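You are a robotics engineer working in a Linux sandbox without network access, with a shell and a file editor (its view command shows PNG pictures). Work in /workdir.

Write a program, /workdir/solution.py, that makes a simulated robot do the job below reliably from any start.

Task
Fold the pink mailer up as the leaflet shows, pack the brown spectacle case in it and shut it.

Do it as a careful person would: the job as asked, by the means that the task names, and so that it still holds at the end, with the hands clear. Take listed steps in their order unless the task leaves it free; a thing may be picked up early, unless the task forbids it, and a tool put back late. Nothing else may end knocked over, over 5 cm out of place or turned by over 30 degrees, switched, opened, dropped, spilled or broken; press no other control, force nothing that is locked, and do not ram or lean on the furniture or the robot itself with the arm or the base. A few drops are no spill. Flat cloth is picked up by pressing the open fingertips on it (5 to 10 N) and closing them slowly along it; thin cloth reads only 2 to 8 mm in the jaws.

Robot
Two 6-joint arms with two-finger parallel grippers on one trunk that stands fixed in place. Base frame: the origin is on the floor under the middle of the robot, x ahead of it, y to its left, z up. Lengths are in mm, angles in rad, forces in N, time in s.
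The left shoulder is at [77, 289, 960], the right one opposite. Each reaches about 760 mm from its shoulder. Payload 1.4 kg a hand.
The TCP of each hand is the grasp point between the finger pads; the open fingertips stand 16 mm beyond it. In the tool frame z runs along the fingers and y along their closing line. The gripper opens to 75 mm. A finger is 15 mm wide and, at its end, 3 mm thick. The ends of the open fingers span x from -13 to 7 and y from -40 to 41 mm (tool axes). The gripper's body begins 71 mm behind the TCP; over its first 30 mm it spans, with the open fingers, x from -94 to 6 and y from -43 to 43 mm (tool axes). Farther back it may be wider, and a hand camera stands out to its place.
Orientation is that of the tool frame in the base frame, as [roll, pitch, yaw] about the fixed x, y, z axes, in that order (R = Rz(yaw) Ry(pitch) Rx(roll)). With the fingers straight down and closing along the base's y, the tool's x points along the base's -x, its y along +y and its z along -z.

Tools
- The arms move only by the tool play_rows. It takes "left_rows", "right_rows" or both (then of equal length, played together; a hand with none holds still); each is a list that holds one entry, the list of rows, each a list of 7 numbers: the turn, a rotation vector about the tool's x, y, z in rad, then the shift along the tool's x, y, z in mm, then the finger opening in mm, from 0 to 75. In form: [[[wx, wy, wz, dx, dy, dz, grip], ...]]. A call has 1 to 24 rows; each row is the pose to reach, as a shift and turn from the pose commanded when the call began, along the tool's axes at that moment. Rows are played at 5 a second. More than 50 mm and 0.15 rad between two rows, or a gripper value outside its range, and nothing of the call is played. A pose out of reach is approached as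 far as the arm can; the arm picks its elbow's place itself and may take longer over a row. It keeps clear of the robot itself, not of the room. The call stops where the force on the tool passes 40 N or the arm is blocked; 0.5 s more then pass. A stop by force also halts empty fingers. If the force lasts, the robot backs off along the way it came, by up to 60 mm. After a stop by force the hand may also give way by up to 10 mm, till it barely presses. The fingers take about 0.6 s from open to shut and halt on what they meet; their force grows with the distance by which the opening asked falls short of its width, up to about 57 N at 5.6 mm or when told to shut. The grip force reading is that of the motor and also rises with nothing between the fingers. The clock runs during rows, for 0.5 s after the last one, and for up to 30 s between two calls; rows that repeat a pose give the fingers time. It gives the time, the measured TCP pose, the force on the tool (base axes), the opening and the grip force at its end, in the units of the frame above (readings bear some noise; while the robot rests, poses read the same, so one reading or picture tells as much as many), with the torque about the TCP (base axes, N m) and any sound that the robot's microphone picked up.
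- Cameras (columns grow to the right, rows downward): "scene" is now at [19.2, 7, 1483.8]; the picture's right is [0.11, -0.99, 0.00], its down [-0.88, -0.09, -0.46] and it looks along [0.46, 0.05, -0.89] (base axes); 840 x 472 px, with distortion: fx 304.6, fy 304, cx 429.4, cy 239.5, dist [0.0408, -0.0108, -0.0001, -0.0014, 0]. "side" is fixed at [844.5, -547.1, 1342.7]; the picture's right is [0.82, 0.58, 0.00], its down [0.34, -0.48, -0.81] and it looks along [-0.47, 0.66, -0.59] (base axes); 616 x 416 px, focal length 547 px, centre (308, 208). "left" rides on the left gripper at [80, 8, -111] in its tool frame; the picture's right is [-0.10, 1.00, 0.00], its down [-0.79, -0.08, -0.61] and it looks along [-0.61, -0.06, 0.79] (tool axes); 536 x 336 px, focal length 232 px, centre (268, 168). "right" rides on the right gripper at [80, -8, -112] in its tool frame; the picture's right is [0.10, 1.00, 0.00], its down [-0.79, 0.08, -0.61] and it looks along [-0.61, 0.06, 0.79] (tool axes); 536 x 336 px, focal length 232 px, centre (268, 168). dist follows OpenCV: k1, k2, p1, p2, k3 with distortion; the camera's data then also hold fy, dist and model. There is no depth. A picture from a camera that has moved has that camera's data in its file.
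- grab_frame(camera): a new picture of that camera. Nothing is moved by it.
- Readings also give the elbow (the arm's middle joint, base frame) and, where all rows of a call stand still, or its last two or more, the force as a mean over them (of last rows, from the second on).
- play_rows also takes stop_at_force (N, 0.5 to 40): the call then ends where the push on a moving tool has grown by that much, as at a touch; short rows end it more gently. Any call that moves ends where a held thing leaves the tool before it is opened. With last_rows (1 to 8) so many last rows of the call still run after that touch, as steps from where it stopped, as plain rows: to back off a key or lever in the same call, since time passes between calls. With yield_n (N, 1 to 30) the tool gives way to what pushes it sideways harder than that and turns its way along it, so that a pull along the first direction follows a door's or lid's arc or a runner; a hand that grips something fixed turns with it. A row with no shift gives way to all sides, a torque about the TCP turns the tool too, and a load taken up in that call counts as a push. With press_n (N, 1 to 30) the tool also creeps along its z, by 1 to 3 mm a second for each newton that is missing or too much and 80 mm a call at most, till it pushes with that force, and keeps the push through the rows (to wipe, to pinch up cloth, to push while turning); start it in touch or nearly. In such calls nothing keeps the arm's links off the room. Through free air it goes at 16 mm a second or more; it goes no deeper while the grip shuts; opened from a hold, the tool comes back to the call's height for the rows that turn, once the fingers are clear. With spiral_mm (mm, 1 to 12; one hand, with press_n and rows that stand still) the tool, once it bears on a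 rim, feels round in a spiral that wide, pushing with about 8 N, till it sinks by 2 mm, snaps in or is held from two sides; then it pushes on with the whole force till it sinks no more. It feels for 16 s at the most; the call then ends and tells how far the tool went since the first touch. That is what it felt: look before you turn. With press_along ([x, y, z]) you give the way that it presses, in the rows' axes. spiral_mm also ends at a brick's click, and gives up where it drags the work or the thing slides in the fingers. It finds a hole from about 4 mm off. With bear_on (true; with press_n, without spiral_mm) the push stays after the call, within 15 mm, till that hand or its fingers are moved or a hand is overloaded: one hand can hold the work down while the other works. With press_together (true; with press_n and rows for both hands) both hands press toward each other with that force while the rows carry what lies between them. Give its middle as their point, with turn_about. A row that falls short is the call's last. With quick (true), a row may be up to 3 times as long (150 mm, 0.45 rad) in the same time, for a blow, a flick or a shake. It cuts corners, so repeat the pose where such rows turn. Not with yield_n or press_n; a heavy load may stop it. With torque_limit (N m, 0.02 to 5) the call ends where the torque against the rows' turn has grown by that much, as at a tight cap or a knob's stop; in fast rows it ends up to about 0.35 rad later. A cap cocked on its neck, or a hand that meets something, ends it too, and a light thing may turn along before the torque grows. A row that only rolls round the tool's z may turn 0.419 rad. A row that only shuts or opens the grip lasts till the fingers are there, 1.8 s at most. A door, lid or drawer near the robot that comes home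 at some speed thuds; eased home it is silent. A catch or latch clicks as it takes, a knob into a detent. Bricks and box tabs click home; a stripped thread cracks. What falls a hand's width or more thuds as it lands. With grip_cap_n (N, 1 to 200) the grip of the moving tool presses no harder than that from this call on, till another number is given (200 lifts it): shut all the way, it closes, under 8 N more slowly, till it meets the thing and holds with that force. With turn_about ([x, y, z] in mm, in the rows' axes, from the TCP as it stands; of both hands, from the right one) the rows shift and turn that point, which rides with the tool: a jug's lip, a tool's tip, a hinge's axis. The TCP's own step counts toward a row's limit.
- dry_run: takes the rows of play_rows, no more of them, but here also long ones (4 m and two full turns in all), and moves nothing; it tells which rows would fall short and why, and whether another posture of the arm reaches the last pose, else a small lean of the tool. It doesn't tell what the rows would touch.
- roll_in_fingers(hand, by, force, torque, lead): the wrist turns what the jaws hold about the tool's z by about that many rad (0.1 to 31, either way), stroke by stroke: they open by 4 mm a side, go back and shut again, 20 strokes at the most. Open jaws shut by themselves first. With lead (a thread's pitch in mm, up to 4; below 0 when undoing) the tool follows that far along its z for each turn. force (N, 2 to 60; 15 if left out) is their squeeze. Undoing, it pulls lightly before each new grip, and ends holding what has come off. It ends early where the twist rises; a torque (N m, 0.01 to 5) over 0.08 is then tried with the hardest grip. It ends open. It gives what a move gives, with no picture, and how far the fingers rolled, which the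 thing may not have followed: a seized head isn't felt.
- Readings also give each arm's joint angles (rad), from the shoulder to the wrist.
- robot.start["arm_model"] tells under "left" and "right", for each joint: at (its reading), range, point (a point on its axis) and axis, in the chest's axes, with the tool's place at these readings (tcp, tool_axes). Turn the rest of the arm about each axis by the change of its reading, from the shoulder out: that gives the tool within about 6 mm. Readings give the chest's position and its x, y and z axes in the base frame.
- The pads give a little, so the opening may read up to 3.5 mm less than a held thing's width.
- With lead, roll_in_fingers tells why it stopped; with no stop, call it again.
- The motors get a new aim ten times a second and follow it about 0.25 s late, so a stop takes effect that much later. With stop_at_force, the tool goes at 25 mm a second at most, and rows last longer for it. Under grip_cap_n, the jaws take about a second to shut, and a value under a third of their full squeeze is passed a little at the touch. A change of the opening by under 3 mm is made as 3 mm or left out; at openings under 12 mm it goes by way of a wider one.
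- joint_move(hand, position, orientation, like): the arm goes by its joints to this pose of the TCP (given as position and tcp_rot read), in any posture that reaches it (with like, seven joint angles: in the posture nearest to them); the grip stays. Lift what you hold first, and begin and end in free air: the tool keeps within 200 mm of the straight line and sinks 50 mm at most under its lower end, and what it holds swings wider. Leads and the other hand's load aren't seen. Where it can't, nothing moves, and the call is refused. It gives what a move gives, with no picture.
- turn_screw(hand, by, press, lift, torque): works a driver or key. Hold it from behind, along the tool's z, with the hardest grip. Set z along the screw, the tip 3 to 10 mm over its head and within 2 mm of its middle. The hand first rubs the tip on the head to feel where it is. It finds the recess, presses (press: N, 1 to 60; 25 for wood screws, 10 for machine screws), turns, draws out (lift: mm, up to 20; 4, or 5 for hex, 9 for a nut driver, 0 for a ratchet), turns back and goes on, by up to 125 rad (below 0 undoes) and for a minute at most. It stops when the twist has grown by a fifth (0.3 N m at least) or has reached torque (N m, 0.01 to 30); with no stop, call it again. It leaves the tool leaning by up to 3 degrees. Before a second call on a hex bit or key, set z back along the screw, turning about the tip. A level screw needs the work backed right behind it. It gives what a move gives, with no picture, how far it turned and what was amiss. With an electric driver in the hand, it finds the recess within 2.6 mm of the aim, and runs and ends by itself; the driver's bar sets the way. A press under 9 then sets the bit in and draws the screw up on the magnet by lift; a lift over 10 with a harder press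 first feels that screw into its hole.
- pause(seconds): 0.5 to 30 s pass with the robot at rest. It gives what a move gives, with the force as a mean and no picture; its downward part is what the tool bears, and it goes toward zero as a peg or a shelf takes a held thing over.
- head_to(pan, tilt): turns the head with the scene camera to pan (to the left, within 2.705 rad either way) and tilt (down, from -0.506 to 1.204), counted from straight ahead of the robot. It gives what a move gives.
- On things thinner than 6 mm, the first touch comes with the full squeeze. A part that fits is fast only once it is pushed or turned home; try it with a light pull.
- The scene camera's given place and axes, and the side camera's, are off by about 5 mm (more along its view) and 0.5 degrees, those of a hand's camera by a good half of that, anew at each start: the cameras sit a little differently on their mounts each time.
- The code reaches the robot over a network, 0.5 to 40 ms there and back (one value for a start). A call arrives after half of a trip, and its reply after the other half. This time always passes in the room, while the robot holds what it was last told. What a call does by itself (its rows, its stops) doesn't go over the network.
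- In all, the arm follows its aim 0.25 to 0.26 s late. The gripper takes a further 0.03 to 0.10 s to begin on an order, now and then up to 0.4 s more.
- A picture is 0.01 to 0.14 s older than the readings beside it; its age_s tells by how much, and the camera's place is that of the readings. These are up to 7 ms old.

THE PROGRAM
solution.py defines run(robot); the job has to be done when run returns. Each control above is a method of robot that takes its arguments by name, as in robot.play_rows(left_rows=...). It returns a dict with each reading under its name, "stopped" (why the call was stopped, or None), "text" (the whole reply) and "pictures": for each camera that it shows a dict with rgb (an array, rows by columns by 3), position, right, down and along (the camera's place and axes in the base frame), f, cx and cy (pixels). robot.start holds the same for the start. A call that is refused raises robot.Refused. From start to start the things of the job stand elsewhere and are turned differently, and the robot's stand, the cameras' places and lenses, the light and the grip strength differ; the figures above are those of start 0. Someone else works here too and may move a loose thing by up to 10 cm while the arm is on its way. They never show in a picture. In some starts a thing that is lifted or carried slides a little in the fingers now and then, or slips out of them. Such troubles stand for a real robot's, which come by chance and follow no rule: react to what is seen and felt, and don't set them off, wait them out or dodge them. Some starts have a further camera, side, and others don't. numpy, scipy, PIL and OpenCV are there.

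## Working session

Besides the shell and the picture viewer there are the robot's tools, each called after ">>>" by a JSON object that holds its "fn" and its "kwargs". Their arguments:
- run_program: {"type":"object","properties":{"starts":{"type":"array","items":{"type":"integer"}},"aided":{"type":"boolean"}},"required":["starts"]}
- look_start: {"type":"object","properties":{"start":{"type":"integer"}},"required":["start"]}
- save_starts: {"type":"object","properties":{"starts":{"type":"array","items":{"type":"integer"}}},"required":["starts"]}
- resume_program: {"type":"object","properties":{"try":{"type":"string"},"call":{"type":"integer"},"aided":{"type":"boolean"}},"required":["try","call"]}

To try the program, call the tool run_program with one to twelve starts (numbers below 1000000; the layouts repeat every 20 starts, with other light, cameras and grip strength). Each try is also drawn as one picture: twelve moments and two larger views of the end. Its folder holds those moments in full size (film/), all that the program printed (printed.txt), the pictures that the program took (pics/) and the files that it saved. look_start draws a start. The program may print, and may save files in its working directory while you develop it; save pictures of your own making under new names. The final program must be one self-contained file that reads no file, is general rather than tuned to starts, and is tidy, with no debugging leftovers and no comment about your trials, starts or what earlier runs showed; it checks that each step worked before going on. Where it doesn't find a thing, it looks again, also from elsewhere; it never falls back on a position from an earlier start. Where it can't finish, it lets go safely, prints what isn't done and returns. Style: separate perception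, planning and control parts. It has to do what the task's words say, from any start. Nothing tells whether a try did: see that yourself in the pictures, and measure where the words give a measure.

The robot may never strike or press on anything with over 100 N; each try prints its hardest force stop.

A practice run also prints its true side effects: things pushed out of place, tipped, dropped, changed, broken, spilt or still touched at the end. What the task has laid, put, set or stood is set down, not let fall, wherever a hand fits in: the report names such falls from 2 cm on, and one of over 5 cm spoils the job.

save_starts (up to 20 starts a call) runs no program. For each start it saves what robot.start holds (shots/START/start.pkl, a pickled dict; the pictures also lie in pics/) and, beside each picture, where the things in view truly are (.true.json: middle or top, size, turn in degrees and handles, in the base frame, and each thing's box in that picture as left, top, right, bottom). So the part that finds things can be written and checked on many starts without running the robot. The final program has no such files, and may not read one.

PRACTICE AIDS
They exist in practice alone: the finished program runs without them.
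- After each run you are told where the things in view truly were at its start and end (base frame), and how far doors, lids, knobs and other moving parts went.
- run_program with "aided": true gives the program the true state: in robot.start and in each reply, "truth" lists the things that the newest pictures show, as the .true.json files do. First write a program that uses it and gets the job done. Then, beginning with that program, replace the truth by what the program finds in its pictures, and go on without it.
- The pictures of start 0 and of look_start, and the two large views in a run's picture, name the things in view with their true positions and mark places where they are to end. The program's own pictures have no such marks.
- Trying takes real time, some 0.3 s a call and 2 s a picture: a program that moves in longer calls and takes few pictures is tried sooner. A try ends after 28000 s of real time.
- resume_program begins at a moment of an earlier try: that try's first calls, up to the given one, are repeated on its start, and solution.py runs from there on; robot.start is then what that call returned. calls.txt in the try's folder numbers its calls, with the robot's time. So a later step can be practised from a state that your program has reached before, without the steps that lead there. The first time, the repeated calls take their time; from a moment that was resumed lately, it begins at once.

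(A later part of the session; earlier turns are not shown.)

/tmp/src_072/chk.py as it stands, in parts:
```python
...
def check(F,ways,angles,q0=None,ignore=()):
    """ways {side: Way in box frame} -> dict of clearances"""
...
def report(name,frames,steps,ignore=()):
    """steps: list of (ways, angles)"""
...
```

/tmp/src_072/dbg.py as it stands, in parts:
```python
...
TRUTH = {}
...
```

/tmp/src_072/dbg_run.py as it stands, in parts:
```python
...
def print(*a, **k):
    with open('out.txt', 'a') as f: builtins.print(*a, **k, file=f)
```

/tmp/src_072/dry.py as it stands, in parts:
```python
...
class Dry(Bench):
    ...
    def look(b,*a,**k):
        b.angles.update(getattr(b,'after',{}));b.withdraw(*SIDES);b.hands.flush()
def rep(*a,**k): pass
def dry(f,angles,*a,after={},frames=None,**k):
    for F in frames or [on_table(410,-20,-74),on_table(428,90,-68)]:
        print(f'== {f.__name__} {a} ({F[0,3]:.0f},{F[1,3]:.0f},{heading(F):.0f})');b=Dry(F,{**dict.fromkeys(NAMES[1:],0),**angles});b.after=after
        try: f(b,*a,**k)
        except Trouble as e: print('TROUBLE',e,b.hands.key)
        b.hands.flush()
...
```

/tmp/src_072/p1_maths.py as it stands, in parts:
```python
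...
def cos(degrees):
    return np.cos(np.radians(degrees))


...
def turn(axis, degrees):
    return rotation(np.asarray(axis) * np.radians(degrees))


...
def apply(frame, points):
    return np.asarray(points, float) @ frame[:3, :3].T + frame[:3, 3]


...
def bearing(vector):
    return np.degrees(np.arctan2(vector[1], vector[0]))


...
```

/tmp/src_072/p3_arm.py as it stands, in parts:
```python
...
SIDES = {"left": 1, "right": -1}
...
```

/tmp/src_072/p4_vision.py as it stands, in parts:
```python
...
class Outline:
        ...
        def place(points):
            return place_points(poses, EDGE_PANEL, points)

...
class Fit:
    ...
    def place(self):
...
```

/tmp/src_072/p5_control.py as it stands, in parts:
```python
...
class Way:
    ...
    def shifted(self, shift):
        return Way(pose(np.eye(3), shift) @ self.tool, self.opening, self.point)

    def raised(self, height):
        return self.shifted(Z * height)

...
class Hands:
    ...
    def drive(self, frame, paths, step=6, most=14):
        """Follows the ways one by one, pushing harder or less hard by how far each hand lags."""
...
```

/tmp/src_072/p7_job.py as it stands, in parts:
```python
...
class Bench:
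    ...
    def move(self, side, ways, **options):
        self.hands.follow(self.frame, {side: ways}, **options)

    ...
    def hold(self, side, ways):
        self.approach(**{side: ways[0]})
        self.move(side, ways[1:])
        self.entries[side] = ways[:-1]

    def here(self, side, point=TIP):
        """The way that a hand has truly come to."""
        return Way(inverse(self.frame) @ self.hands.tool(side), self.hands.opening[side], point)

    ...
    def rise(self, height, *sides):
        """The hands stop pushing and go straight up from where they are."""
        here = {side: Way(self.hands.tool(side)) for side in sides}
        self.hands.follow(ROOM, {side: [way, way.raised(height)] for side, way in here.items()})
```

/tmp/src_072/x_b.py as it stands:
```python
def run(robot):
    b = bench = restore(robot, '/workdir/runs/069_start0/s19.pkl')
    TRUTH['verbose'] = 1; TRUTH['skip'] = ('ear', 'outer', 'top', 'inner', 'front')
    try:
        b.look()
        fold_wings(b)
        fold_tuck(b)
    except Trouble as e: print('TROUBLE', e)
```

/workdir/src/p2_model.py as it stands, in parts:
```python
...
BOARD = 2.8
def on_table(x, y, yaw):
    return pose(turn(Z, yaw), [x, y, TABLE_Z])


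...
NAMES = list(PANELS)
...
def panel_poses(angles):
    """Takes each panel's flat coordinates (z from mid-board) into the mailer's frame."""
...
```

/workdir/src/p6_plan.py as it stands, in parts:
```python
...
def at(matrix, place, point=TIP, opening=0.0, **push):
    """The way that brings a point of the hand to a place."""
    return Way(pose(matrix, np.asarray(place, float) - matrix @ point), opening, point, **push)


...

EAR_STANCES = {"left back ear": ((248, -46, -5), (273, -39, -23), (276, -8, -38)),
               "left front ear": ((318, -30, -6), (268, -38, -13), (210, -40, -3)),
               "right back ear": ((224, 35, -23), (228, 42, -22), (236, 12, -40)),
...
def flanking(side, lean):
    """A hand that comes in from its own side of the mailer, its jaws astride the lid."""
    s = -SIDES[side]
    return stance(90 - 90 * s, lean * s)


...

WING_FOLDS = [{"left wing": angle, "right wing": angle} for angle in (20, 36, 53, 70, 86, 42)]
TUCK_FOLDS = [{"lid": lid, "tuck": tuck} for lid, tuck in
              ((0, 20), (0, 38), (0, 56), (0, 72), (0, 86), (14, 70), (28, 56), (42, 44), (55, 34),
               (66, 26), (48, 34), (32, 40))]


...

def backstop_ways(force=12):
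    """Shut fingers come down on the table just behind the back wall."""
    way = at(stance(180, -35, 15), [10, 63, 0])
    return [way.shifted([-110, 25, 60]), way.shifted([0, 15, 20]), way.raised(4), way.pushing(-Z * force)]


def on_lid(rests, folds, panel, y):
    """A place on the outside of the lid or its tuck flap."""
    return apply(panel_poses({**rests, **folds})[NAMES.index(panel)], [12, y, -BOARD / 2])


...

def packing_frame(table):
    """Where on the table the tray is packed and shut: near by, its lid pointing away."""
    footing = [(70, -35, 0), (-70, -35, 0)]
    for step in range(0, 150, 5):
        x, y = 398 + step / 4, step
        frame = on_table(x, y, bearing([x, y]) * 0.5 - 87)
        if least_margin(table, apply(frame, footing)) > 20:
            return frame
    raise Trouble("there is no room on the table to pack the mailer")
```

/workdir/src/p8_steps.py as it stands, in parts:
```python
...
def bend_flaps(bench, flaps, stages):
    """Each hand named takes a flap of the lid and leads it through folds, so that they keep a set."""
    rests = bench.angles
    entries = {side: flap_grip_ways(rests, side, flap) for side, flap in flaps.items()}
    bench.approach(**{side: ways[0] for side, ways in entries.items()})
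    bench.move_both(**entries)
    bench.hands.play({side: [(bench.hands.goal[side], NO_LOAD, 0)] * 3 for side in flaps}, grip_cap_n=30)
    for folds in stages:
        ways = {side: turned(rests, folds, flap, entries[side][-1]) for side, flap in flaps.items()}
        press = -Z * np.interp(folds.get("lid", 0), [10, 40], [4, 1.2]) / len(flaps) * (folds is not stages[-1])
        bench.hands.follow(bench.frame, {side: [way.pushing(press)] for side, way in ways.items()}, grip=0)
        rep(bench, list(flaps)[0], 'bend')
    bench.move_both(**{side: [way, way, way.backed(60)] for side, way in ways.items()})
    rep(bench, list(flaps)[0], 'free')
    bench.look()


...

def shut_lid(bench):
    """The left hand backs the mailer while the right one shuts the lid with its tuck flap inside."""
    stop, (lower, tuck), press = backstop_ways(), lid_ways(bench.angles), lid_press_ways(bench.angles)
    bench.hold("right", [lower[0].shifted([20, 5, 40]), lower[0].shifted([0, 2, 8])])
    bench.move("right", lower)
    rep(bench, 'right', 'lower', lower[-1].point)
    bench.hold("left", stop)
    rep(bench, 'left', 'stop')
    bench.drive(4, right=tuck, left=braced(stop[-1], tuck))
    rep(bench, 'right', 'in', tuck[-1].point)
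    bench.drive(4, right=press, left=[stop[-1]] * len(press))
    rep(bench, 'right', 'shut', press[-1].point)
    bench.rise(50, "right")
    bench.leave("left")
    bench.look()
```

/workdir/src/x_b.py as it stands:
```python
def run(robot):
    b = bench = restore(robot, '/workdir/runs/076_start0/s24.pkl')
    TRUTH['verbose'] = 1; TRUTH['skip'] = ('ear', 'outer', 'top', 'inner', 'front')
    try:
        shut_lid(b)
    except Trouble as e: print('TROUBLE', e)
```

```bash
cd /workdir/src; python3 - <<'E'
s=open('p6_plan.py').read()
a=s.index('def backstop_ways');b=s.index('def packing_frame')
s=s[:a]+'''def on_lid(folds, panel, x, y):
    """A place on the outside of the lid or its tuck flap."""
    return apply(panel_poses(folds)[NAMES.index(panel)], [x, y, -BOARD / 2])


LID_AJAR = 58
TIP_EDGE = np.array([8, 0, 16.0])


def lid_lowering_ways(rests):
    """The right hand takes the lid down by its tuck flap, where a push is steep enough not to slide the mailer."""
    ways = []
    for share in np.linspace(0, 1, 7):
        lid, tuck = np.interp(share, [0, 1], [rests["lid"] - 5, LID_AJAR]), rests["tuck"] + 10 * min(4 * share, 1)
        matrix = turn(X, 25 - 20 * share) @ flanking("right", 25 + 20 * share)
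        ways.append(at(matrix, on_lid({"lid": lid, "tuck": tuck}, "tuck", 12, 252 - 6 * share), TIP_EDGE,
                       force=turn(X, min(lid + tuck, 90)) @ -Y * 0.9 * min(4 * share, 1)))
    return ways


def lid_way(lid, force, radius=56):
    """The left hand bears on the lid."""
    down = turn(X, lid) @ -Y
    return at(flanking("left", 45), on_lid({"lid": lid}, "lid", -10, 107.5 + radius), TIP_EDGE,
              force=down * force, drive=down)


def tuck_way(rests, lid, tuck):
    """The back of the right hand's fingers takes the tuck flap in by its edge."""
    edge = on_lid({"lid": lid, "tuck": tuck}, "tuck", 4, 262.5)
    lean = np.interp(lid + tuck, [110, 175], [5, 32])
    depth = min(12, edge[2] - 58)
    tip = edge - Z * depth - Y * (2.5 + depth * np.interp(lid + tuck, [110, 175], [0.35, -0.1]))
    push = turn(X, lean - 24) @ Y
    return at(turn(X, lean) @ flanking("right", 45), tip, TIP_EDGE, drive=push,
              force=push * np.interp(tuck - rests["tuck"], [0, 30], [0, 2.5]))


'''+s[b:]
s=s.replace('''TUCK_FOLDS = [{"lid": lid, "tuck": tuck} for lid, tuck in
              ((0, 20), (0, 38), (0, 56), (0, 72), (0, 86), (14, 70), (28, 56), (42, 44), (55, 34),
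               (66, 26), (48, 34), (32, 40))]
''','''TUCK_FOLDS = [{"tuck": angle} for angle in (20, 34, 48, 62, 76, 37)]
''')
open('p6_plan.py','w').write(s)
s=open('p8_steps.py').read()
s=s.replace('''press = -Z * np.interp(folds.get("lid", 0), [10, 40], [4, 1.2]) / len(flaps) * (folds is not stages[-1])''','''press = -Z * 4 / len(flaps) * (folds is not stages[-1])''')
a=s.index('def shut_lid')
s=s[:a]+'''def shut_lid(bench):
    """The left hand brings the lid down while the right one steers the tuck flap inside the front wall."""
    rests = bench.angles
    lower, ajar = lid_lowering_ways(rests), lid_way(LID_AJAR, 1.8)
    bench.hold("right", [lower[0].shifted([15, 5, 35]), lower[0].shifted([0, 6, 8])])
    bench.move("right", lower, step=8)
    rep(bench, 'right', 'lower', TIP_EDGE)
    bench.hold("left", [ajar.shifted([-110, 10, 70]), ajar.shifted([0, 6, 15]), ajar.raised(3), ajar])
    rep(bench, 'left', 'ajar', TIP_EDGE)
    fold = [tuck_way(rests, LID_AJAR, tuck) for tuck in np.linspace(rests["tuck"], 114, 8)]
    bench.move("right", [lower[-1].raised(22), fold[0].shifted([0, -14, 30]), fold[0].shifted([0, -10, 0])])
    rep(bench, 'right', 'front', TIP_EDGE)
    bench.drive(3, right=fold, left=[lid_way(LID_AJAR, 1.8 + 0.4 * np.linalg.norm(way.force)) for way in fold])
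    rep(bench, 'right', 'tucked', TIP_EDGE)
    stages = ((62, 114), (66, 113), (70, 111), (74, 109))
    bench.drive(4, right=[tuck_way(rests, *stage) for stage in stages], left=[lid_way(lid, 3.5) for lid, _ in stages])
    rep(bench, 'right', 'in', TIP_EDGE)
    way = bench.here("right")
    bench.move("right", [way.shifted([0, -15, 3]), way.shifted([70, -25, 40])])
    bench.drive(6, left=[lid_way(lid, 5) for lid in (80, 85, 90, 90)])
    rep(bench, 'left', 'shut', TIP_EDGE)
    bench.move("left", [lid_way(90, 2, 98), lid_way(90, 14, 98)])
    rep(bench, 'left', 'home', TIP_EDGE)
    bench.rise(50, "left")
    bench.look()
'''
open('p8_steps.py','w').write(s)
E
cat > /tmp/g1.py <<'E'
exec(open('/workdir/src/dry.py').read())
A=dict(front=89,back=89)
for s in SIDES: A.update({f'{s} {k}':90 for k in ('front ear','back ear','outer','top','inner')})
def state(*a):pass
TRUTH['calls']=0
FS=[on_table(398,0,-87),on_table(420,90,-81)]
A.update({'left wing':91,'right wing':91,'tuck':35,'lid':0})
dry(shut_lid,A,frames=FS,after={'lid':90,'tuck':90})
for t in np.linspace(35,114,8):
    print(round(t),tuck_way(A,58,t).place().round(),check(FS[0],{'right':tuck_way(A,58,t),'left':lid_way(58,1)},{**A,'lid':58,'tuck':t})[0].__repr__().replace('np.float64','')[:0],{k:round(v) for k,v in check(FS[0],{'right':tuck_way(A,58,t),'left':lid_way(58,1)},{**A,'lid':58,'tuck':t})[0].items() if v<25})
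for l,t in ((62, 114), (66, 113), (70, 111), (74, 109)):
    print(l,t,tuck_way(A,l,t).place().round(),{k:round(v) for k,v in check(FS[0],{'right':tuck_way(A,l,t),'left':lid_way(l,1)},{**A,'lid':l,'tuck':t})[0].items() if v<25})
for w in lid_lowering_ways(A): print(w.place().round())
E
python3 /tmp/g1.py
```

```text
== shut_lid () (398,0,-87)
TROUBLE the right hand can't reach its place ('shut_lid', 319)
  shut_lid:319 n33 llim=6@1 rlim=-6@33
== shut_lid () (420,90,-81)
TROUBLE the right hand can't reach its place ('shut_lid', 319)
  shut_lid:319 n9 llim=8@1
35 [  4. 158. 128.]  {'rlim': 21, 'arms': -15}
46 [  4. 149. 127.]  {'arms': -14}
58 [  4. 141. 124.]  {'arms': -14}
69 [  4. 135. 120.]  {'arms': -17}
80 [  4. 129. 114.]  {'arms': -16}
91 [  4. 124. 107.]  {'arms': -16}
103 [  4. 121.  99.]  {'arms': -12}
114 [  4. 120.  90.]  {'arms': -6}
62 114 [  4. 113.  91.] {'arms': -2}
66 113 [  4. 106.  92.] {'arms': 2}
70 111 [ 4. 99. 93.] {'arms': 5}
74 109 [ 4. 92. 94.] {'arms': 7}
[ 12. 248.   8.]
[ 12. 241.  36.]
[ 12. 230.  59.]
[ 12. 217.  80.]
[ 12. 201.  98.]
[ 12. 182. 112.]
[ 12. 161. 123.]
```

```bash
cd /workdir/src; sed -i 's/return apply(panel_poses(folds)\[NAMES.index(panel)\], \[x, y, -BOARD \/ 2\])/return apply(panel_poses({"back": 90, **folds})[NAMES.index(panel)], [x, y, -BOARD \/ 2])/' p6_plan.py; python3 /tmp/g1.py
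```

```text
== shut_lid () (398,0,-87)
  shut_lid:319 n22 llim=6@1
  shut_lid:320 n22 r:tuck=-3@3
  shut_lid:322 n22 l:lid=-4@17 l:tuck=-18@17 l:LW=-2@11 arms=-5@21
  shut_lid:325 n9 arms=5@1
  shut_lid:327 n16 l:lid=3@1 l:tuck=-18@1 l:LW=1@1 r:front=5@15 arms=16@4
  shut_lid:330 n4 l:lid=5@1 l:tuck=-18@1 l:LW=-1@2 r:front=4@2
  shut_lid:333 n9 rlim=11@9
  shut_lid:334 n4 l:tuck=-12@1 l:LW=-5@3
  shut_lid:336 n8 l:tuck=-2@1 l:LW=-1@1
  shut_lid:339 n23 llim=6@23 rlim=6@23 arms=17@13
== shut_lid () (420,90,-81)
  shut_lid:319 n20 llim=8@1
  shut_lid:320 n22 r:tuck=-3@3
  shut_lid:322 n21 l:lid=-4@16 l:tuck=-18@16 l:LW=-2@10 arms=-5@20
  shut_lid:325 n9 arms=5@1
  shut_lid:327 n16 l:lid=3@1 l:tuck=-18@1 l:LW=1@1 r:front=5@15 arms=16@4
  shut_lid:330 n4 l:lid=5@1 l:tuck=-18@1 l:LW=-1@2 r:front=4@2
  shut_lid:334 n4 l:tuck=-12@1 l:LW=-5@3
  shut_lid:336 n8 l:tuck=-2@1 l:LW=-1@1
  shut_lid:339 n17 llim=8@17
35 [  4. -88.  98.]  {'r:tuck': 0, 'l:lid': -1, 'arms': 16}
46 [  4. -87.  89.]  {'r:tuck': 0, 'l:lid': -1, 'arms': 16}
58 [  4. -84.  81.]  {'r:tuck': 0, 'l:lid': -1, 'arms': 17}
69 [  4. -79.  73.]  {'r:tuck': 0, 'l:lid': -1, 'arms': 20}
80 [  4. -72.  66.]  {'r:tuck': 1, 'l:lid': -1, 'arms': 22}
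91 [  4. -64.  61.]  {'r:lid': 8, 'r:tuck': 1, 'l:lid': -1, 'arms': 24}
103 [  4. -55.  58.]  {'r:front': 7, 'r:lid': 6, 'r:tuck': 1, 'l:lid': -1}
114 [  4. -46.  58.]  {'rlim': 24, 'r:front': 6, 'r:lid': 5, 'r:tuck': 1, 'l:lid': -1}
62 114 [  4. -48.  58.] {'rlim': 23, 'r:front': 5, 'r:lid': 8, 'r:tuck': 1, 'l:lid': -1, 'arms': 24}
66 113 [  4. -49.  58.] {'rlim': 23, 'r:front': 4, 'r:lid': 6, 'r:tuck': 2, 'l:lid': 0, 'arms': 24}
70 111 [  4. -51.  58.] {'rlim': 23, 'r:front': 5, 'r:lid': 4, 'r:tuck': 2, 'l:lid': 0, 'arms': 24}
74 109 [  4. -53.  58.] {'rlim': 22, 'r:front': 5, 'r:lid': 3, 'r:tuck': 2, 'l:lid': 0, 'arms': 23}
[ 12.  50. 193.]
[ 12.  22. 186.]
[ 12.  -2. 175.]
[ 12. -22. 162.]
[ 12. -40. 146.]
[ 12. -54. 127.]
[ 12. -65. 106.]
```

```bash
cd /workdir/src; python3 - <<'E'
s=open('p6_plan.py').read()
s=s.replace('turn(X, 25 - 20 * share) @ flanking("right", 25 + 20 * share)','turn(X, 25 - 13 * share) @ flanking("right", 25 + 25 * share)')
s=s.replace('"tuck", 12, 252 - 6 * share)','"tuck", 16, 252 - 6 * share)')
s=s.replace('return at(flanking("left", 45), on_lid(','return at(flanking("left", 50), on_lid(')
open('p6_plan.py','w').write(s)
E
python3 /tmp/g1.py | head -22; ./mk x_b.py
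```

```text
== shut_lid () (398,0,-87)
  shut_lid:319 n22 llim=6@1
  shut_lid:320 n22 r:tuck=-3@3
  shut_lid:322 n22 l:lid=-4@17 l:tuck=-18@19 l:LW=-5@22 arms=14@21
  shut_lid:327 n16 l:lid=3@1 l:tuck=-18@1 l:LW=-5@1 r:front=5@15 arms=16@4
  shut_lid:330 n4 l:lid=5@1 l:tuck=-17@2 l:LW=-5@2 r:front=4@2
  shut_lid:333 n9 rlim=11@9
  shut_lid:334 n4 l:tuck=-12@1 l:LW=-8@3
  shut_lid:336 n8 l:tuck=-2@1 l:LW=-5@1
  shut_lid:339 n23 llim=6@23 rlim=6@23 arms=20@13
== shut_lid () (420,90,-81)
  shut_lid:319 n20 llim=8@1
  shut_lid:320 n22 r:tuck=-3@3
  shut_lid:322 n22 l:lid=-4@17 l:tuck=-18@19 l:LW=-5@22 arms=14@21
  shut_lid:327 n16 l:lid=3@1 l:tuck=-18@1 l:LW=-5@1 r:front=5@15 arms=16@4
  shut_lid:330 n4 l:lid=5@1 l:tuck=-17@2 l:LW=-5@2 r:front=4@2
  shut_lid:334 n4 l:tuck=-12@1 l:LW=-8@3
  shut_lid:336 n8 l:tuck=-2@1 l:LW=-5@1
  shut_lid:339 n17 llim=8@17
35 [  4. -88.  98.]  {'r:tuck': 0, 'l:lid': -1, 'arms': 17}
46 [  4. -87.  89.]  {'r:tuck': 0, 'l:lid': -1, 'arms': 16}
58 [  4. -84.  81.]  {'r:tuck': 0, 'l:lid': -1, 'arms': 18}
```

>>> {"fn": "resume_program", "kwargs": {"try": "076_start0", "call": 701, "aided": true}}

```text
start 0: the program ran to its end; ended at 1087 s after 38 calls; force stops 0; side effects: none; picture: runs/077_start0/film.png
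truly, at the start (base frame, mm): pink mailer middle [401.0, 27.0, 741.0], turned -80.0 degrees; brown spectacle case middle [606.0, -123.0, 756.0], turned -175.0 degrees; pink mailer inside top [405.0, 28.0, 743.0], turned -80.0 degrees; pink mailer left front ear middle [301.0, 131.0, 741.0], turned to -0.0 degrees (shut 90.0, open 0.0); pink mailer left outer wall middle [380.0, 149.0, 741.0], turned to -0.0 degrees (shut 90.0, open 0.0); pink mailer front wall middle [321.0, 13.0, 741.0], turned to 0.0 degrees (shut 90.0, open 0.0); pink mailer left wall top middle [375.0, 178.0, 741.0], turned to 0.0 degrees (shut 90.0, open 0.0); pink mailer left inner wall middle [370.0, 206.0, 741.0], turned to 0.0 degrees (shut 90.0, open 0.0); pink mailer right front ear middle [342.0, -105.0, 741.0], turned to -0.0 degrees (shut 90.0, open 0.0); pink mailer left back ear middle [460.0, 159.0, 741.0], turned to 0.0 degrees (shut 90.0, open 0.0); pink mailer right wall top middle [428.0, -123.0, 741.0], turned to 0.0 degrees (shut 90.0, open 0.0); pink mailer right outer wall middle [423.0, -95.0, 741.0], turned to -0.0 degrees (shut 90.0, open 0.0); pink mailer back wall middle [482.0, 41.0, 741.0], turned to -0.0 degrees (shut 90.0, open 0.0); pink mailer right inner wall middle [433.0, -151.0, 741.0], turned to 0.0 degrees (shut 90.0, open 0.0); pink mailer left lid wing middle [544.0, 159.0, 741.0], turned to 0.0 degrees (shut 90.0, open 0.0); pink mailer right back ear middle [501.0, -77.0, 741.0], turned to 0.0 degrees (shut 90.0, open 0.0)
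truly, at the end (base frame, mm): pink mailer middle [444.0, 2.0, 741.0], turned -95.0 degrees; brown spectacle case middle [459.0, 5.0, 759.0], turned -97.0 degrees; pink mailer inside top [448.0, 2.0, 743.0], turned -95.0 degrees; pink mailer tuck flap middle [401.0, 6.0, 874.0], turned to 27.5 degrees (shut 90.0, open 0.0); pink mailer left lid wing middle [455.0, 88.0, 818.0], turned to 91.6 degrees (shut 90.0, open 0.0); pink mailer right lid wing middle [440.0, -84.0, 818.0], turned to 90.8 degrees (shut 90.0, open 0.0); pink mailer left wall top middle [453.0, 97.0, 793.0], turned to 88.3 degrees (shut 90.0, open 0.0); pink mailer right wall top middle [436.0, -92.0, 793.0], turned to 80.9 degrees (shut 90.0, open 0.0); pink mailer lid middle [461.0, 1.0, 830.0], turned to 46.8 degrees (shut 90.0, open 0.0); pink mailer left outer wall middle [453.0, 101.0, 767.0], turned to 89.4 degrees (shut 90.0, open 0.0); pink mailer left inner wall middle [452.0, 94.0, 768.0], turned to 90.9 degrees (shut 90.0, open 0.0); pink mailer right outer wall middle [436.0, -96.0, 767.0], turned to 89.5 degrees (shut 90.0, open 0.0); pink mailer right inner wall middle [436.0, -89.0, 769.0], turned to 98.2 degrees (shut 90.0, open 0.0); pink mailer front wall middle [388.0, 7.0, 767.0], turned to 90.6 degrees (shut 90.0, open 0.0); pink mailer back wall middle [501.0, -2.0, 767.0], turned to 89.6 degrees (shut 90.0, open 0.0); leaflet middle [679.0, 277.0, 873.0], turned -44.0 degrees
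truly, parts that move: pink mailer left front ear turns from 90 (shut) to 0 (open) degrees: -0 at the start, -0 to -0 on the way, -0 at the end; pink mailer left outer wall turns from 90 (shut) to 0 (open) degrees: -0 at the start, -0 to 89.5 on the way, 89.4 at the end; pink mailer front wall turns from 90 (shut) to 0 (open) degrees: 0 at the start, 0 to 90.6 on the way, 90.6 at the end; pink mailer left wall top turns from 90 (shut) to 0 (open) degrees: 0 at the start, 0 to 88.4 on the way, 88.3 at the end; pink mailer left inner wall turns from 90 (shut) to 0 (open) degrees: 0 at the start, 0 to 90.9 on the way, 90.9 at the end; pink mailer right front ear turns from 90 (shut) to 0 (open) degrees: -0 at the start, -0 to -0 on the way, -0 at the end; pink mailer left back ear turns from 90 (shut) to 0 (open) degrees: 0 at the start, 0 to 0 on the way, 0 at the end; pink mailer right wall top turns from 90 (shut) to 0 (open) degrees: 0 at the start, 0 to 81 on the way, 80.9 at the end
```

```bash
/workdir/last
```

```text
/workdir/runs/077_start0
lower   r t1051 tip [ 13. -66. 108.] err [-3. -1.  3.] rot 1 f [-1. -0.  3.] w0/9N box [-2. -0. -4.] LW=92 back=92 lid=52 tuck=51 RW=91
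ajar    l t1058 tip [-10.   9.  82.] err [ 0. -0. -1.] rot 1 f [1. 1. 3.] w0/6N box [-2. -0. -4.] LW=92 back=92 lid=55 tuck=40 RW=91
front   r t1060 tip [   6. -100.   97.] err [ 2. -2. -1.] rot 0 f [-0.  1.  2.] w0/8N box [-2. -0. -4.] LW=92 back=92 lid=54 tuck=36 RW=91
  r [  5. -89.  96.] err [ 1. -0. -1.] F0+0 box [-2. -0. -4.] 
  l [-9. 10. 82.] err [ 1.  0. -1.] F2-0 box [-2. -0. -4.] 
  r [  5. -88.  88.] err [ 1. -1. -1.] F1+0 box [-2. -0. -4.] tuck=44
  l [-9. 10. 82.] err [ 1.  0. -1.] F2-0 box [-2. -0. -4.] 
  r [  6. -86.  78.] err [ 2. -2. -2.] F2+0 box [-2. -0. -4.] lid=56 tuck=50
  l [-10.   9.  80.] err [ 0. -1. -3.] F3-1 box [-2. -0. -4.] 
  r [  7. -77.  72.] err [ 3.  2. -1.] F2-0 box [-0. -1.  4.] lid=58 tuck=51
  l [-8. 13. 81.] err [ 2.  3. -2.] F3-1 box [-0. -1.  4.] 
  r [  7. -72.  65.] err [ 3.  0. -2.] F2-0 box [ 1. -3.  9.] lid=60
  l [-8. 13. 82.] err [ 2.  3. -2.] F3-1 box [ 1. -3.  9.] 
  r [  7. -65.  58.] err [ 3. -1. -3.] F2-0 box [ 3. -4. 15.] lid=62 tuck=50
  l [-7. 13. 82.] err [ 3.  4. -1.] F3-1 box [ 3. -4. 15.] 
  r [  8. -58.  54.] err [ 4. -2. -4.] F2+0 box [ 5. -6. 21.] lid=63 tuck=47
  l [-7. 15. 83.] err [ 3.  5. -1.] F3-0 box [ 5. -6. 21.] 
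  r [ 10. -48.  53.] err [ 6. -1. -5.] F2+1 box [ 7. -8. 30.] lid=65 tuck=38
  l [-7. 15. 83.] err [ 3.  5. -0.] F3+0 box [ 7. -8. 30.] 
tucked  r t1068 tip [ 10. -48.  53.] err [ 6. -1. -5.] rot 1 f [ 0. -4.  2.] w0/9N box [ 7. -8. 30.] LW=92 back=92 lid=65 tuck=38 RW=91
  r [ 10. -49.  51.] err [ 6. -2. -7.] F2+1 box [ 7. -8. 30.] lid=68 tuck=34
  l [-8. 12. 80.] err [2. 5. 0.] F4+1 box [ 7. -8. 30.] 
  r [ 11. -49.  53.] err [ 7.  0. -5.] F2+1 box [ 8. -8. 31.] lid=69 tuck=27
  l [-7. 12. 79.] err [3. 6. 2.] F3+1 box [ 8. -8. 31.] 
  r [ 11. -51.  53.] err [ 7.  0. -5.] F2+1 box [ 8. -8. 31.] lid=71 tuck=19
  l [-8. 10. 75.] err [2. 5. 3.] F4+2 box [ 8. -8. 31.] 
  r [ 12. -52.  53.] err [ 8.  0. -5.] F2+1 box [ 8. -8. 32.] lid=76 tuck=4
  l [-9.  6. 69.] err [ 1.  3. -0.] F4+3 box [ 8. -8. 32.] 
in      r t1071 tip [ 12. -52.  53.] err [ 8.  0. -5.] rot 2 f [ 1. -2. -3.] w0/9N box [ 8. -8. 32.] LW=92 back=92 lid=76 tuck=4 RW=91
  l [-14.  -7.  54.] err [-4. -8. -9.] F5-2 box [ 8. -8. 32.] lid=87 tuck=18
  l [-11.  -2.  55.] err [-1. -3. -4.] F5-3 box [ 8. -8. 32.] 
  l [-8.  2. 54.] err [2. 2. 1.] F5-3 box [ 8. -8. 32.] 
  l [-8.  3. 54.] err [2. 3. 1.] F5-3 box [ 8. -8. 32.] 
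shut    l t1076 tip [-8.  3. 54.] err [2. 3. 1.] rot 0 f [-1. -0.  4.] w0/5N box [ 8. -8. 32.] LW=92 back=92 lid=87 tuck=18 RW=91
home    l t1079 tip [-51. -81.   9.] err [-41. -40. -45.] rot 14 f [-1. -1.  2.] w0/5N box [  6. -10.  34.] LW=92 back=92 lid=82 tuck=36 RW=91
LOOK25 call 739 t1087 at 455,16,-94 moved [ -5. -14.  69.] vs [-0. -1. -0.] 0.63 LI=91 LT=88 LFE=90 LO=89 RI=98 RFE=90 LBE=90 RT=81 RO=90 LW=92 front=91 RBE=90 back=90 lid=47 tuck=28 RW=91
```

```bash
cd /workdir/src; cat > /tmp/g2.py <<'E'
exec(open('/workdir/src/dry.py').read())
A=dict(front=89,back=89)
for s in SIDES: A.update({f'{s} {k}':90 for k in ('front ear','back ear','outer','top','inner')})
FS=[on_table(398,0,-87),on_table(420,90,-81),on_table(440,20,-95),on_table(385,0,-80)]
A.update({'left wing':91,'right wing':91,'tuck':35,'lid':0})
def hook(lid,L,yaw,x=-10,r=54):
    front,rear=on_lid({'lid':lid},'lid',x,107.5+r),np.array([x,58.5,41])
    d=rear-front;op=np.linalg.norm(d)
    m=turn(X,bearing(d[1:]))@turn(Z,yaw)@flanking('left',L)
    return at(m,front,np.array([8,-op/2/cos(yaw),16]),op/cos(yaw))
for L in (45,52,60):
 for yaw in (0,10,20):
  w=hook(58,L,yaw);print(apply(w.tool,[[8,w.opening/2,16],[8,-w.opening/2,16]]).round().tolist(),round(w.opening))
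  lower=lid_lowering_ways(A)[-1]
  report(f'{L} {yaw}',FS,[({'left':w,'right':lower},{**A,'lid':58,'tuck':45})]+[({'left':w,'right':tuck_way(A,58,t)},{**A,'lid':58,'tuck':t}) for t in (35,70,114)]+[({'left':hook(74,L,yaw),'right':tuck_way(A,74,109)},{**A,'lid':74,'tuck':109})],ignore=('tuck',))
E
python3 /tmp/g2.py
```

```text
[[-10.0, 59.0, 41.0], [-10.0, 11.0, 82.0]] 63
== 45 0
  (398,0,-87) llim=-5@2 l:back=1@4 l:lid=1@0 rlim=22@4 r:front=5@4 r:lid=3@4
  (420,90,-81) llim=-15@2 l:back=1@4 l:lid=1@0 r:front=5@4 r:lid=3@4
  (440,20,-95) llim=-82@3 l:back=1@4 l:lid=1@0 r:front=5@4 r:lid=3@4
  (385,0,-80) l:back=1@4 l:lid=1@0 rlim=20@4 r:front=5@4 r:lid=3@4
[[-21.0, 59.0, 41.0], [-10.0, 11.0, 82.0]] 64
== 45 10
  (398,0,-87) llim=18@0 l:back=1@4 l:lid=1@0 rlim=22@4 r:front=5@4 r:lid=3@4
  (420,90,-81) llim=14@0 l:back=1@4 l:lid=1@0 r:front=5@4 r:lid=3@4
  (440,20,-95) llim=-250@4 ltab=-85@4 l:back=-31@4 l:lid=-27@4 r:front=5@4 r:lid=3@4 l:left outer=-35@4 l:left top=-35@4 l:left inner=-31@4 l:left front ear=-8@4 l:left back ear=-33@4 l:left wing=-28@4
  (385,0,-80) l:back=1@4 l:lid=1@0 rlim=20@4 r:front=5@4 r:lid=3@4
[[-33.0, 59.0, 41.0], [-10.0, 11.0, 82.0]] 67
== 45 20
  (398,0,-87) l:back=-1@4 l:lid=0@0 rlim=22@4 r:front=5@4 r:lid=3@4
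  (420,90,-81) l:back=-1@4 l:lid=0@0 r:front=5@4 r:lid=3@4
  (440,20,-95) llim=-27@0 l:back=-1@4 l:lid=0@0 r:front=5@4 r:lid=3@4
  (385,0,-80) l:back=-1@4 l:lid=0@0 rlim=20@4 r:front=5@4 r:lid=3@4
[[-10.0, 58.0, 41.0], [-10.0, 11.0, 82.0]] 63
== 52 0
  (398,0,-87) llim=17@0 l:back=1@4 l:lid=1@0 rlim=22@4 r:front=5@4 r:lid=3@4
  (420,90,-81) llim=8@0 l:back=1@4 l:lid=1@0 r:front=5@4 r:lid=3@4
  (440,20,-95) llim=-68@3 l:back=1@4 l:lid=1@0 r:front=5@4 r:lid=3@4
  (385,0,-80) llim=23@0 l:back=1@4 l:lid=1@0 rlim=20@4 r:front=5@4 r:lid=3@4
[[-21.0, 58.0, 41.0], [-10.0, 11.0, 82.0]] 64
== 52 10
  (398,0,-87) l:back=1@4 l:lid=1@0 rlim=22@4 r:front=5@4 r:lid=3@4
  (420,90,-81) l:back=1@4 l:lid=1@0 r:front=5@4 r:lid=3@4
  (440,20,-95) llim=-241@4 ltab=-83@4 l:back=-19@4 l:lid=-12@4 r:front=5@4 r:lid=3@4 l:left outer=-22@4 l:left top=-22@4 l:left inner=-15@4 l:left front ear=6@4 l:left back ear=-19@4 l:left wing=-12@4
  (385,0,-80) l:back=1@4 l:lid=1@0 rlim=20@4 r:front=5@4 r:lid=3@4
[[-33.0, 58.0, 41.0], [-10.0, 11.0, 82.0]] 67
== 52 20
  (398,0,-87) l:back=-1@4 l:lid=-0@4 rlim=22@4 r:front=5@4 r:lid=3@4
  (420,90,-81) l:back=-1@4 l:lid=-0@4 r:front=5@4 r:lid=3@4
  (440,20,-95) llim=9@0 l:back=-1@4 l:lid=-0@4 r:front=5@4 r:lid=3@4
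  (385,0,-80) l:back=-1@4 l:lid=-0@4 rlim=20@4 r:front=5@4 r:lid=3@4
[[-10.0, 59.0, 41.0], [-10.0, 11.0, 82.0]] 63
== 60 0
  (398,0,-87) llim=17@0 ltab=15@4 l:back=1@4 l:lid=1@0 rlim=22@4 r:front=5@4 r:lid=3@4
  (420,90,-81) llim=18@0 ltab=15@4 l:back=1@4 l:lid=1@0 r:front=5@4 r:lid=3@4
  (440,20,-95) llim=-211@4 ltab=-80@4 l:back=-3@4 l:lid=1@0 r:front=5@4 r:lid=3@4 l:left outer=-5@4 l:left top=-5@4 l:left inner=2@4 l:left back ear=-2@4 l:left wing=5@4
  (385,0,-80) llim=18@0 ltab=15@4 l:back=1@4 l:lid=1@0 rlim=20@4 r:front=5@4 r:lid=3@4
[[-21.0, 58.0, 41.0], [-10.0, 11.0, 82.0]] 64
== 60 10
  (398,0,-87) llim=24@0 l:back=-0@4 l:lid=1@0 rlim=22@4 r:front=5@4 r:lid=3@4
  (420,90,-81) llim=24@0 l:back=-0@4 l:lid=1@0 r:front=5@4 r:lid=3@4
  (440,20,-95) llim=10@0 l:back=-0@4 l:lid=1@0 r:front=5@4 r:lid=3@4
  (385,0,-80) l:back=-0@4 l:lid=1@0 rlim=20@4 r:front=5@4 r:lid=3@4
[[-33.0, 59.0, 41.0], [-10.0, 11.0, 82.0]] 67
== 60 20
  (398,0,-87) l:back=-1@4 l:lid=-1@4 rlim=22@4 r:front=5@4 r:lid=3@4
  (420,90,-81) l:back=-1@4 l:lid=-1@4 r:front=5@4 r:lid=3@4
  (440,20,-95) l:back=-1@4 l:lid=-1@4 r:front=5@4 r:lid=3@4
  (385,0,-80) l:back=-1@4 l:lid=-1@4 rlim=20@4 r:front=5@4 r:lid=3@4
```

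```bash
cd /workdir/src; python3 - <<'E'
s=open('p6_plan.py').read()
s=s.replace('''def tuck_way(rests, lid, tuck):''','''def hook_way(lid, force, backing=0.0):
    """One finger of the left hand bears on the lid, and the other one backs the mailer."""
    front, rear = on_lid({"lid": lid}, "lid", 10, 161), np.array([10, 58.5, 41])
    opening = np.linalg.norm(rear - front) / cos(16)
    matrix = turn(X, bearing((rear - front)[1:])) @ turn(Z, 16) @ flanking("left", 57)
    down = turn(X, lid) @ -Y
    return at(matrix, front, TIP_EDGE - Y * opening / 2, opening, force=down * force - Y * backing, drive=down)


def tuck_way(rests, lid, tuck):''')
s=s.replace('"tuck", 4, 262.5)','"tuck", -8, 262.5)')
s=s.replace('lean = np.interp(lid + tuck, [110, 175], [5, 32])','lean = np.interp(lid + tuck, [100, 130, 175], [5, 18, 32])')
open('p6_plan.py','w').write(s)
s=open('p8_steps.py').read()
a=s.index('def shut_lid')
s=s[:a]+'''def shut_lid(bench):
    """The left hand brings the lid down while the right one steers the tuck flap inside the front wall."""
    rests = bench.angles
    lower, ajar = lid_lowering_ways(rests), hook_way(LID_AJAR, 1.5)
    bench.hold("right", [lower[0].shifted([15, 5, 35]), lower[0].shifted([0, 6, 8])])
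    bench.move("right", lower, step=8)
    rep(bench, 'right', 'lower', TIP_EDGE)
    bench.hold("left", [ajar.shifted([-110, 25, 70]), ajar.shifted([0, 18, 22]), ajar.shifted([0, 9, 1]), ajar])
    rep(bench, 'left', 'ajar', ajar.point)
    fold = [tuck_way(rests, LID_AJAR, tuck) for tuck in np.linspace(rests["tuck"], 114, 8)]
    bench.move("right", [lower[-1].raised(22), fold[0].shifted([0, -14, 30]), fold[0].shifted([0, -10, 0])])
    rep(bench, 'right', 'front', TIP_EDGE)
    bench.drive(3, right=fold, left=[hook_way(LID_AJAR, 1.5, 0.6 * way.force[1]) for way in fold])
    rep(bench, 'right', 'tucked', TIP_EDGE)
    stages = ((62, 114), (66, 113), (70, 111), (74, 109))
    bench.drive(4, right=[tuck_way(rests, *stage) for stage in stages], left=[hook_way(lid, 3, 1) for lid, _ in stages])
    rep(bench, 'right', 'in', TIP_EDGE)
    way = bench.here("right")
    bench.move("right", [way.shifted([0, -15, 3]), way.shifted([70, -25, 40])])
    bench.drive(6, left=[hook_way(lid, 4) for lid in (80, 85, 90, 90)])
    rep(bench, 'left', 'shut', ajar.point)
    bench.rise(30, "left")
    rep(bench, 'left', 'off', ajar.point)
    bench.move("left", [lid_way(90, 0, 92).raised(50), lid_way(90, 1, 92), lid_way(90, 10, 92)])
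    rep(bench, 'left', 'home', TIP_EDGE)
    bench.rise(50, "left")
    bench.look()
'''
open('p8_steps.py','w').write(s)
E
sed -i '/^for t in/,$d' /tmp/g1.py; python3 /tmp/g1.py | head -22; ./mk x_b.py
```

```text
== shut_lid () (398,0,-87)
  shut_lid:319 n22 llim=6@1
  shut_lid:320 n22 r:tuck=-3@3
  shut_lid:322 n30 llim=10@1 l:back=1@30 l:lid=-18@30 l:tuck=-16@27 l:LW=-7@30
  shut_lid:327 n16 l:back=1@1 l:lid=-18@1 l:tuck=-11@1 l:LW=-7@1 r:front=4@14
  shut_lid:330 n4 l:back=0@2 l:lid=-30@4 l:tuck=-30@4 l:LW=-23@4 r:front=4@4
  shut_lid:333 n9 r:front=6@1
  shut_lid:334 n4 l:back=-1@3 l:lid=-25@1 l:tuck=-33@1 l:LW=-25@1
  shut_lid:336 n4 l:back=-1@1 l:lid=-18@1 l:tuck=-32@3 l:LW=-24@1
  shut_lid:338 n15 l:lid=-13@1 l:tuck=-22@1 l:LW=-7@1
  shut_lid:340 n8 l:LW=5@1
  shut_lid:341 n23 llim=6@23 rlim=6@23 arms=15@13
== shut_lid () (420,90,-81)
  shut_lid:319 n20 llim=8@1
  shut_lid:320 n22 r:tuck=-3@3
  shut_lid:322 n30 llim=9@16 l:back=1@30 l:lid=-18@30 l:tuck=-16@27 l:LW=-7@30
  shut_lid:327 n16 l:back=1@1 l:lid=-18@1 l:tuck=-11@1 l:LW=-7@1 r:front=4@14
  shut_lid:330 n4 l:back=0@2 l:lid=-30@4 l:tuck=-30@4 l:LW=-23@4 r:front=4@4
  shut_lid:333 n9 r:front=6@1
  shut_lid:334 n4 l:back=-1@3 l:lid=-25@1 l:tuck=-33@1 l:LW=-25@1
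  shut_lid:336 n4 l:back=-1@1 l:lid=-18@1 l:tuck=-32@3 l:LW=-24@1
  shut_lid:338 n15 l:lid=-13@1 l:tuck=-22@1 l:LW=-7@1
```

>>> {"fn": "resume_program", "kwargs": {"try": "076_start0", "call": 701, "aided": true}}

```text
start 0: the program ran to its end; ended at 1089 s after 40 calls; force stops 0; side effects: none; picture: runs/078_start0/film.png
truly, at the start (base frame, mm): pink mailer middle [401.0, 27.0, 741.0], turned -80.0 degrees; brown spectacle case middle [606.0, -123.0, 756.0], turned -175.0 degrees; pink mailer inside top [405.0, 28.0, 743.0], turned -80.0 degrees; pink mailer left front ear middle [301.0, 131.0, 741.0], turned to -0.0 degrees (shut 90.0, open 0.0); pink mailer left outer wall middle [380.0, 149.0, 741.0], turned to -0.0 degrees (shut 90.0, open 0.0); pink mailer front wall middle [321.0, 13.0, 741.0], turned to 0.0 degrees (shut 90.0, open 0.0); pink mailer left wall top middle [375.0, 178.0, 741.0], turned to 0.0 degrees (shut 90.0, open 0.0); pink mailer left inner wall middle [370.0, 206.0, 741.0], turned to 0.0 degrees (shut 90.0, open 0.0); pink mailer right front ear middle [342.0, -105.0, 741.0], turned to -0.0 degrees (shut 90.0, open 0.0); pink mailer left back ear middle [460.0, 159.0, 741.0], turned to 0.0 degrees (shut 90.0, open 0.0); pink mailer right wall top middle [428.0, -123.0, 741.0], turned to 0.0 degrees (shut 90.0, open 0.0); pink mailer right outer wall middle [423.0, -95.0, 741.0], turned to -0.0 degrees (shut 90.0, open 0.0); pink mailer back wall middle [482.0, 41.0, 741.0], turned to -0.0 degrees (shut 90.0, open 0.0); pink mailer right inner wall middle [433.0, -151.0, 741.0], turned to 0.0 degrees (shut 90.0, open 0.0); pink mailer left lid wing middle [544.0, 159.0, 741.0], turned to 0.0 degrees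 (shut 90.0, open 0.0); pink mailer right back ear middle [501.0, -77.0, 741.0], turned to 0.0 degrees (shut 90.0, open 0.0)
truly, at the end (base frame, mm): pink mailer middle [304.0, -32.0, 741.0], turned -49.0 degrees; brown spectacle case middle [325.0, -13.0, 759.0], turned -50.0 degrees; pink mailer inside top [307.0, -29.0, 743.0], turned -49.0 degrees; pink mailer tuck flap middle [299.0, -36.0, 905.0], turned to 30.9 degrees (shut 90.0, open 0.0); pink mailer right lid wing middle [378.0, -90.0, 837.0], turned to 73.0 degrees (shut 90.0, open 0.0); pink mailer left lid wing middle [260.0, 44.0, 836.0], turned to 91.6 degrees (shut 90.0, open 0.0); pink mailer right wall top middle [367.0, -104.0, 793.0], turned to 80.9 degrees (shut 90.0, open 0.0); pink mailer lid middle [330.0, -10.0, 843.0], turned to 24.1 degrees (shut 90.0, open 0.0); pink mailer right inner wall middle [364.0, -101.0, 769.0], turned to 98.2 degrees (shut 90.0, open 0.0); pink mailer right outer wall middle [369.0, -106.0, 767.0], turned to 89.5 degrees (shut 90.0, open 0.0); pink mailer left wall top middle [242.0, 40.0, 793.0], turned to 88.3 degrees (shut 90.0, open 0.0); pink mailer front wall middle [262.0, -69.0, 767.0], turned to 90.0 degrees (shut 90.0, open 0.0); pink mailer back wall middle [347.0, 5.0, 767.0], turned to 90.0 degrees (shut 90.0, open 0.0); pink mailer left outer wall middle [240.0, 42.0, 767.0], turned to 89.4 degrees (shut 90.0, open 0.0); pink mailer left inner wall middle [244.0, 37.0, 768.0], turned to 90.9 degrees (shut 90.0, open 0.0); leaflet middle [679.0, 277.0, 873.0], turned -44.0 degrees
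truly, parts that move: pink mailer left front ear turns from 90 (shut) to 0 (open) degrees: -0 at the start, -0 to -0 on the way, -0 at the end; pink mailer left outer wall turns from 90 (shut) to 0 (open) degrees: -0 at the start, -0 to 89.5 on the way, 89.4 at the end; pink mailer front wall turns from 90 (shut) to 0 (open) degrees: 0 at the start, 0 to 90 on the way, 90 at the end; pink mailer left wall top turns from 90 (shut) to 0 (open) degrees: 0 at the start, 0 to 88.3 on the way, 88.3 at the end; pink mailer left inner wall turns from 90 (shut) to 0 (open) degrees: 0 at the start, 0 to 90.9 on the way, 90.9 at the end; pink mailer right front ear turns from 90 (shut) to 0 (open) degrees: -0 at the start, -0 to -0 on the way, -0 at the end; pink mailer left back ear turns from 90 (shut) to 0 (open) degrees: 0 at the start, 0 to 0 on the way, 0 at the end; pink mailer right wall top turns from 90 (shut) to 0 (open) degrees: 0 at the start, 0 to 81 on the way, 80.9 at the end
```

```bash
/workdir/last
```

```text
/workdir/runs/078_start0
lower   r t1051 tip [ 13. -65. 108.] err [-3. -0.  2.] rot 1 f [-1.  1.  3.] w0/9N box [-1. -0. -3.] LW=92 back=92 lid=52 tuck=51 RW=91
ajar    l t1058 tip [ 9. 12. 77.] err [-1.  0. -5.] rot 1 f [1. 2. 1.] w65/0N box [-1. -0. -5.] LW=92 back=92 lid=55 tuck=42 RW=91
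front   r t1060 tip [  -5. -100.   96.] err [ 3. -1. -1.] rot 0 f [-1. -1.  1.] w0/8N box [ -3.  -1. -24.] LW=92 back=92 lid=33 tuck=36 RW=91
  r [ -6. -95.  95.] err [ 2. -7. -2.] F0+1 box [ -3.  -1. -24.] lid=32 tuck=37
  l [10. 14. 77.] err [ 0.  2. -5.] F2-1 box [ -3.  -1. -24.] 
  r [ -7. -81.  91.] err [1. 6. 2.] F1+0 box [ -3.  -1. -24.] lid=29 tuck=41
  l [11. 16. 80.] err [ 1.  4. -2.] F2-1 box [ -3.  -1. -24.] 
  r [ -8. -78.  84.] err [-0.  6.  4.] F2-1 box [ -3.  -1. -24.] tuck=49
  l [11. 15. 80.] err [ 1.  4. -2.] F2-1 box [ -3.  -1. -24.] 
  r [ -8. -78.  75.] err [-0.  1.  3.] F2-1 box [ -3.  -1. -24.] lid=32 tuck=54
  l [10. 13. 80.] err [ 0.  1. -2.] F3-1 box [ -3.  -1. -24.] 
  r [ -8. -72.  68.] err [-0. -0.  2.] F2-1 box [ -1.  -2. -22.] lid=34 tuck=57
  l [10. 13. 82.] err [0. 1. 0.] F3-1 box [ -1.  -2. -22.] 
  r [ -8. -68.  61.] err [ 0. -3.  0.] F2-0 box [ -0.  -2. -20.] lid=36 tuck=63
  l [11. 13. 83.] err [1. 1. 1.] F3-0 box [ -0.  -2. -20.] 
  r [ -7. -58.  58.] err [ 1. -3. -0.] F2+0 box [  1.  -2. -19.] tuck=69
  l [12. 15. 83.] err [2. 4. 1.] F3+0 box [  1.  -2. -19.] 
  r [ -7. -46.  60.] err [1. 0. 2.] F2+0 box [  1.  -3. -18.] lid=32 tuck=76
  l [12. 17. 85.] err [2. 5. 3.] F3+1 box [  1.  -3. -18.] 
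tucked  r t1068 tip [ -7. -46.  60.] err [1. 0. 2.] rot 1 f [ 1. -5.  2.] w0/9N box [  1.  -3. -18.] LW=92 back=90 lid=32 tuck=76 RW=91
  r [ -8. -45.  60.] err [-0.  2.  2.] F2-1 box [  1.  -3. -18.] 
  l [12. 18. 84.] err [2. 8. 6.] F4+2 box [  1.  -3. -18.] 
  r [ -8. -48.  60.] err [0. 2. 2.] F2-1 box [  1.  -3. -18.] lid=33 tuck=74
  l [12. 17. 83.] err [2. 9. 8.] F4+4 box [  1.  -3. -18.] 
  r [ -8. -52.  60.] err [ 0. -1.  2.] F2-1 box [  1.  -3. -18.] lid=34 tuck=70
  l [10. 20. 73.] err [ 0. 14.  1.] F3+4 box [  1.  -3. -18.] 
  r [ -8. -53.  60.] err [ 0. -0.  2.] F2-1 box [  1.  -3. -18.] tuck=68
  l [10. 21. 73.] err [-0. 15.  5.] F3+4 box [  1.  -3. -18.] 
in      r t1071 tip [ -8. -53.  60.] err [ 0. -0.  2.] rot 0 f [ 0. -2. -0.] w0/9N box [  1.  -3. -18.] LW=92 back=91 lid=35 tuck=68 RW=91
  l [ 4.  5. 53.] err [ -6.   1. -11.] F4-2 box [  6.   3. -53.] back=92 lid=31 tuck=37
  l [ 8.  5. 52.] err [-2.  2. -6.] F4-4 box [  6.   4. -54.] 
  l [ 9.  5. 51.] err [-1.  2. -3.] F4-4 box [  6.   4. -54.] 
  l [10.  5. 51.] err [-0.  2. -3.] F4-4 box [  6.   4. -55.] 
shut    l t1077 tip [10.  3. 52.] err [-0.  2. -3.] rot 1 f [ 1.  1. -1.] w59/0N box [  6.   4. -55.] LW=92 back=91 lid=30 tuck=37 RW=91
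off     l t1078 tip [11.  6. 79.] err [ 0.  3. -2.] rot 0 f [ 1. -1. -1.] w59/0N box [  6.   4. -55.] LW=92 back=91 lid=30 tuck=37 RW=91
home    l t1082 tip [-14. -20.  49.] err [-4. 15. -4.] rot 4 f [-1.  3. 10.] w0/43N box [  9.   4. -74.] LW=92 back=92 lid=28 tuck=32 RW=91
LOOK25 call 741 t1089 at 316,-22,-48 moved [ 41.  22. -72.] vs [-0. -1. -1.] 0.68 LI=91 LT=88 LFE=90 LO=89 RI=98 RFE=90 LBE=90 RT=81 RO=90 LW=92 front=90 RBE=90 back=90 lid=24 tuck=31 RW=73
```

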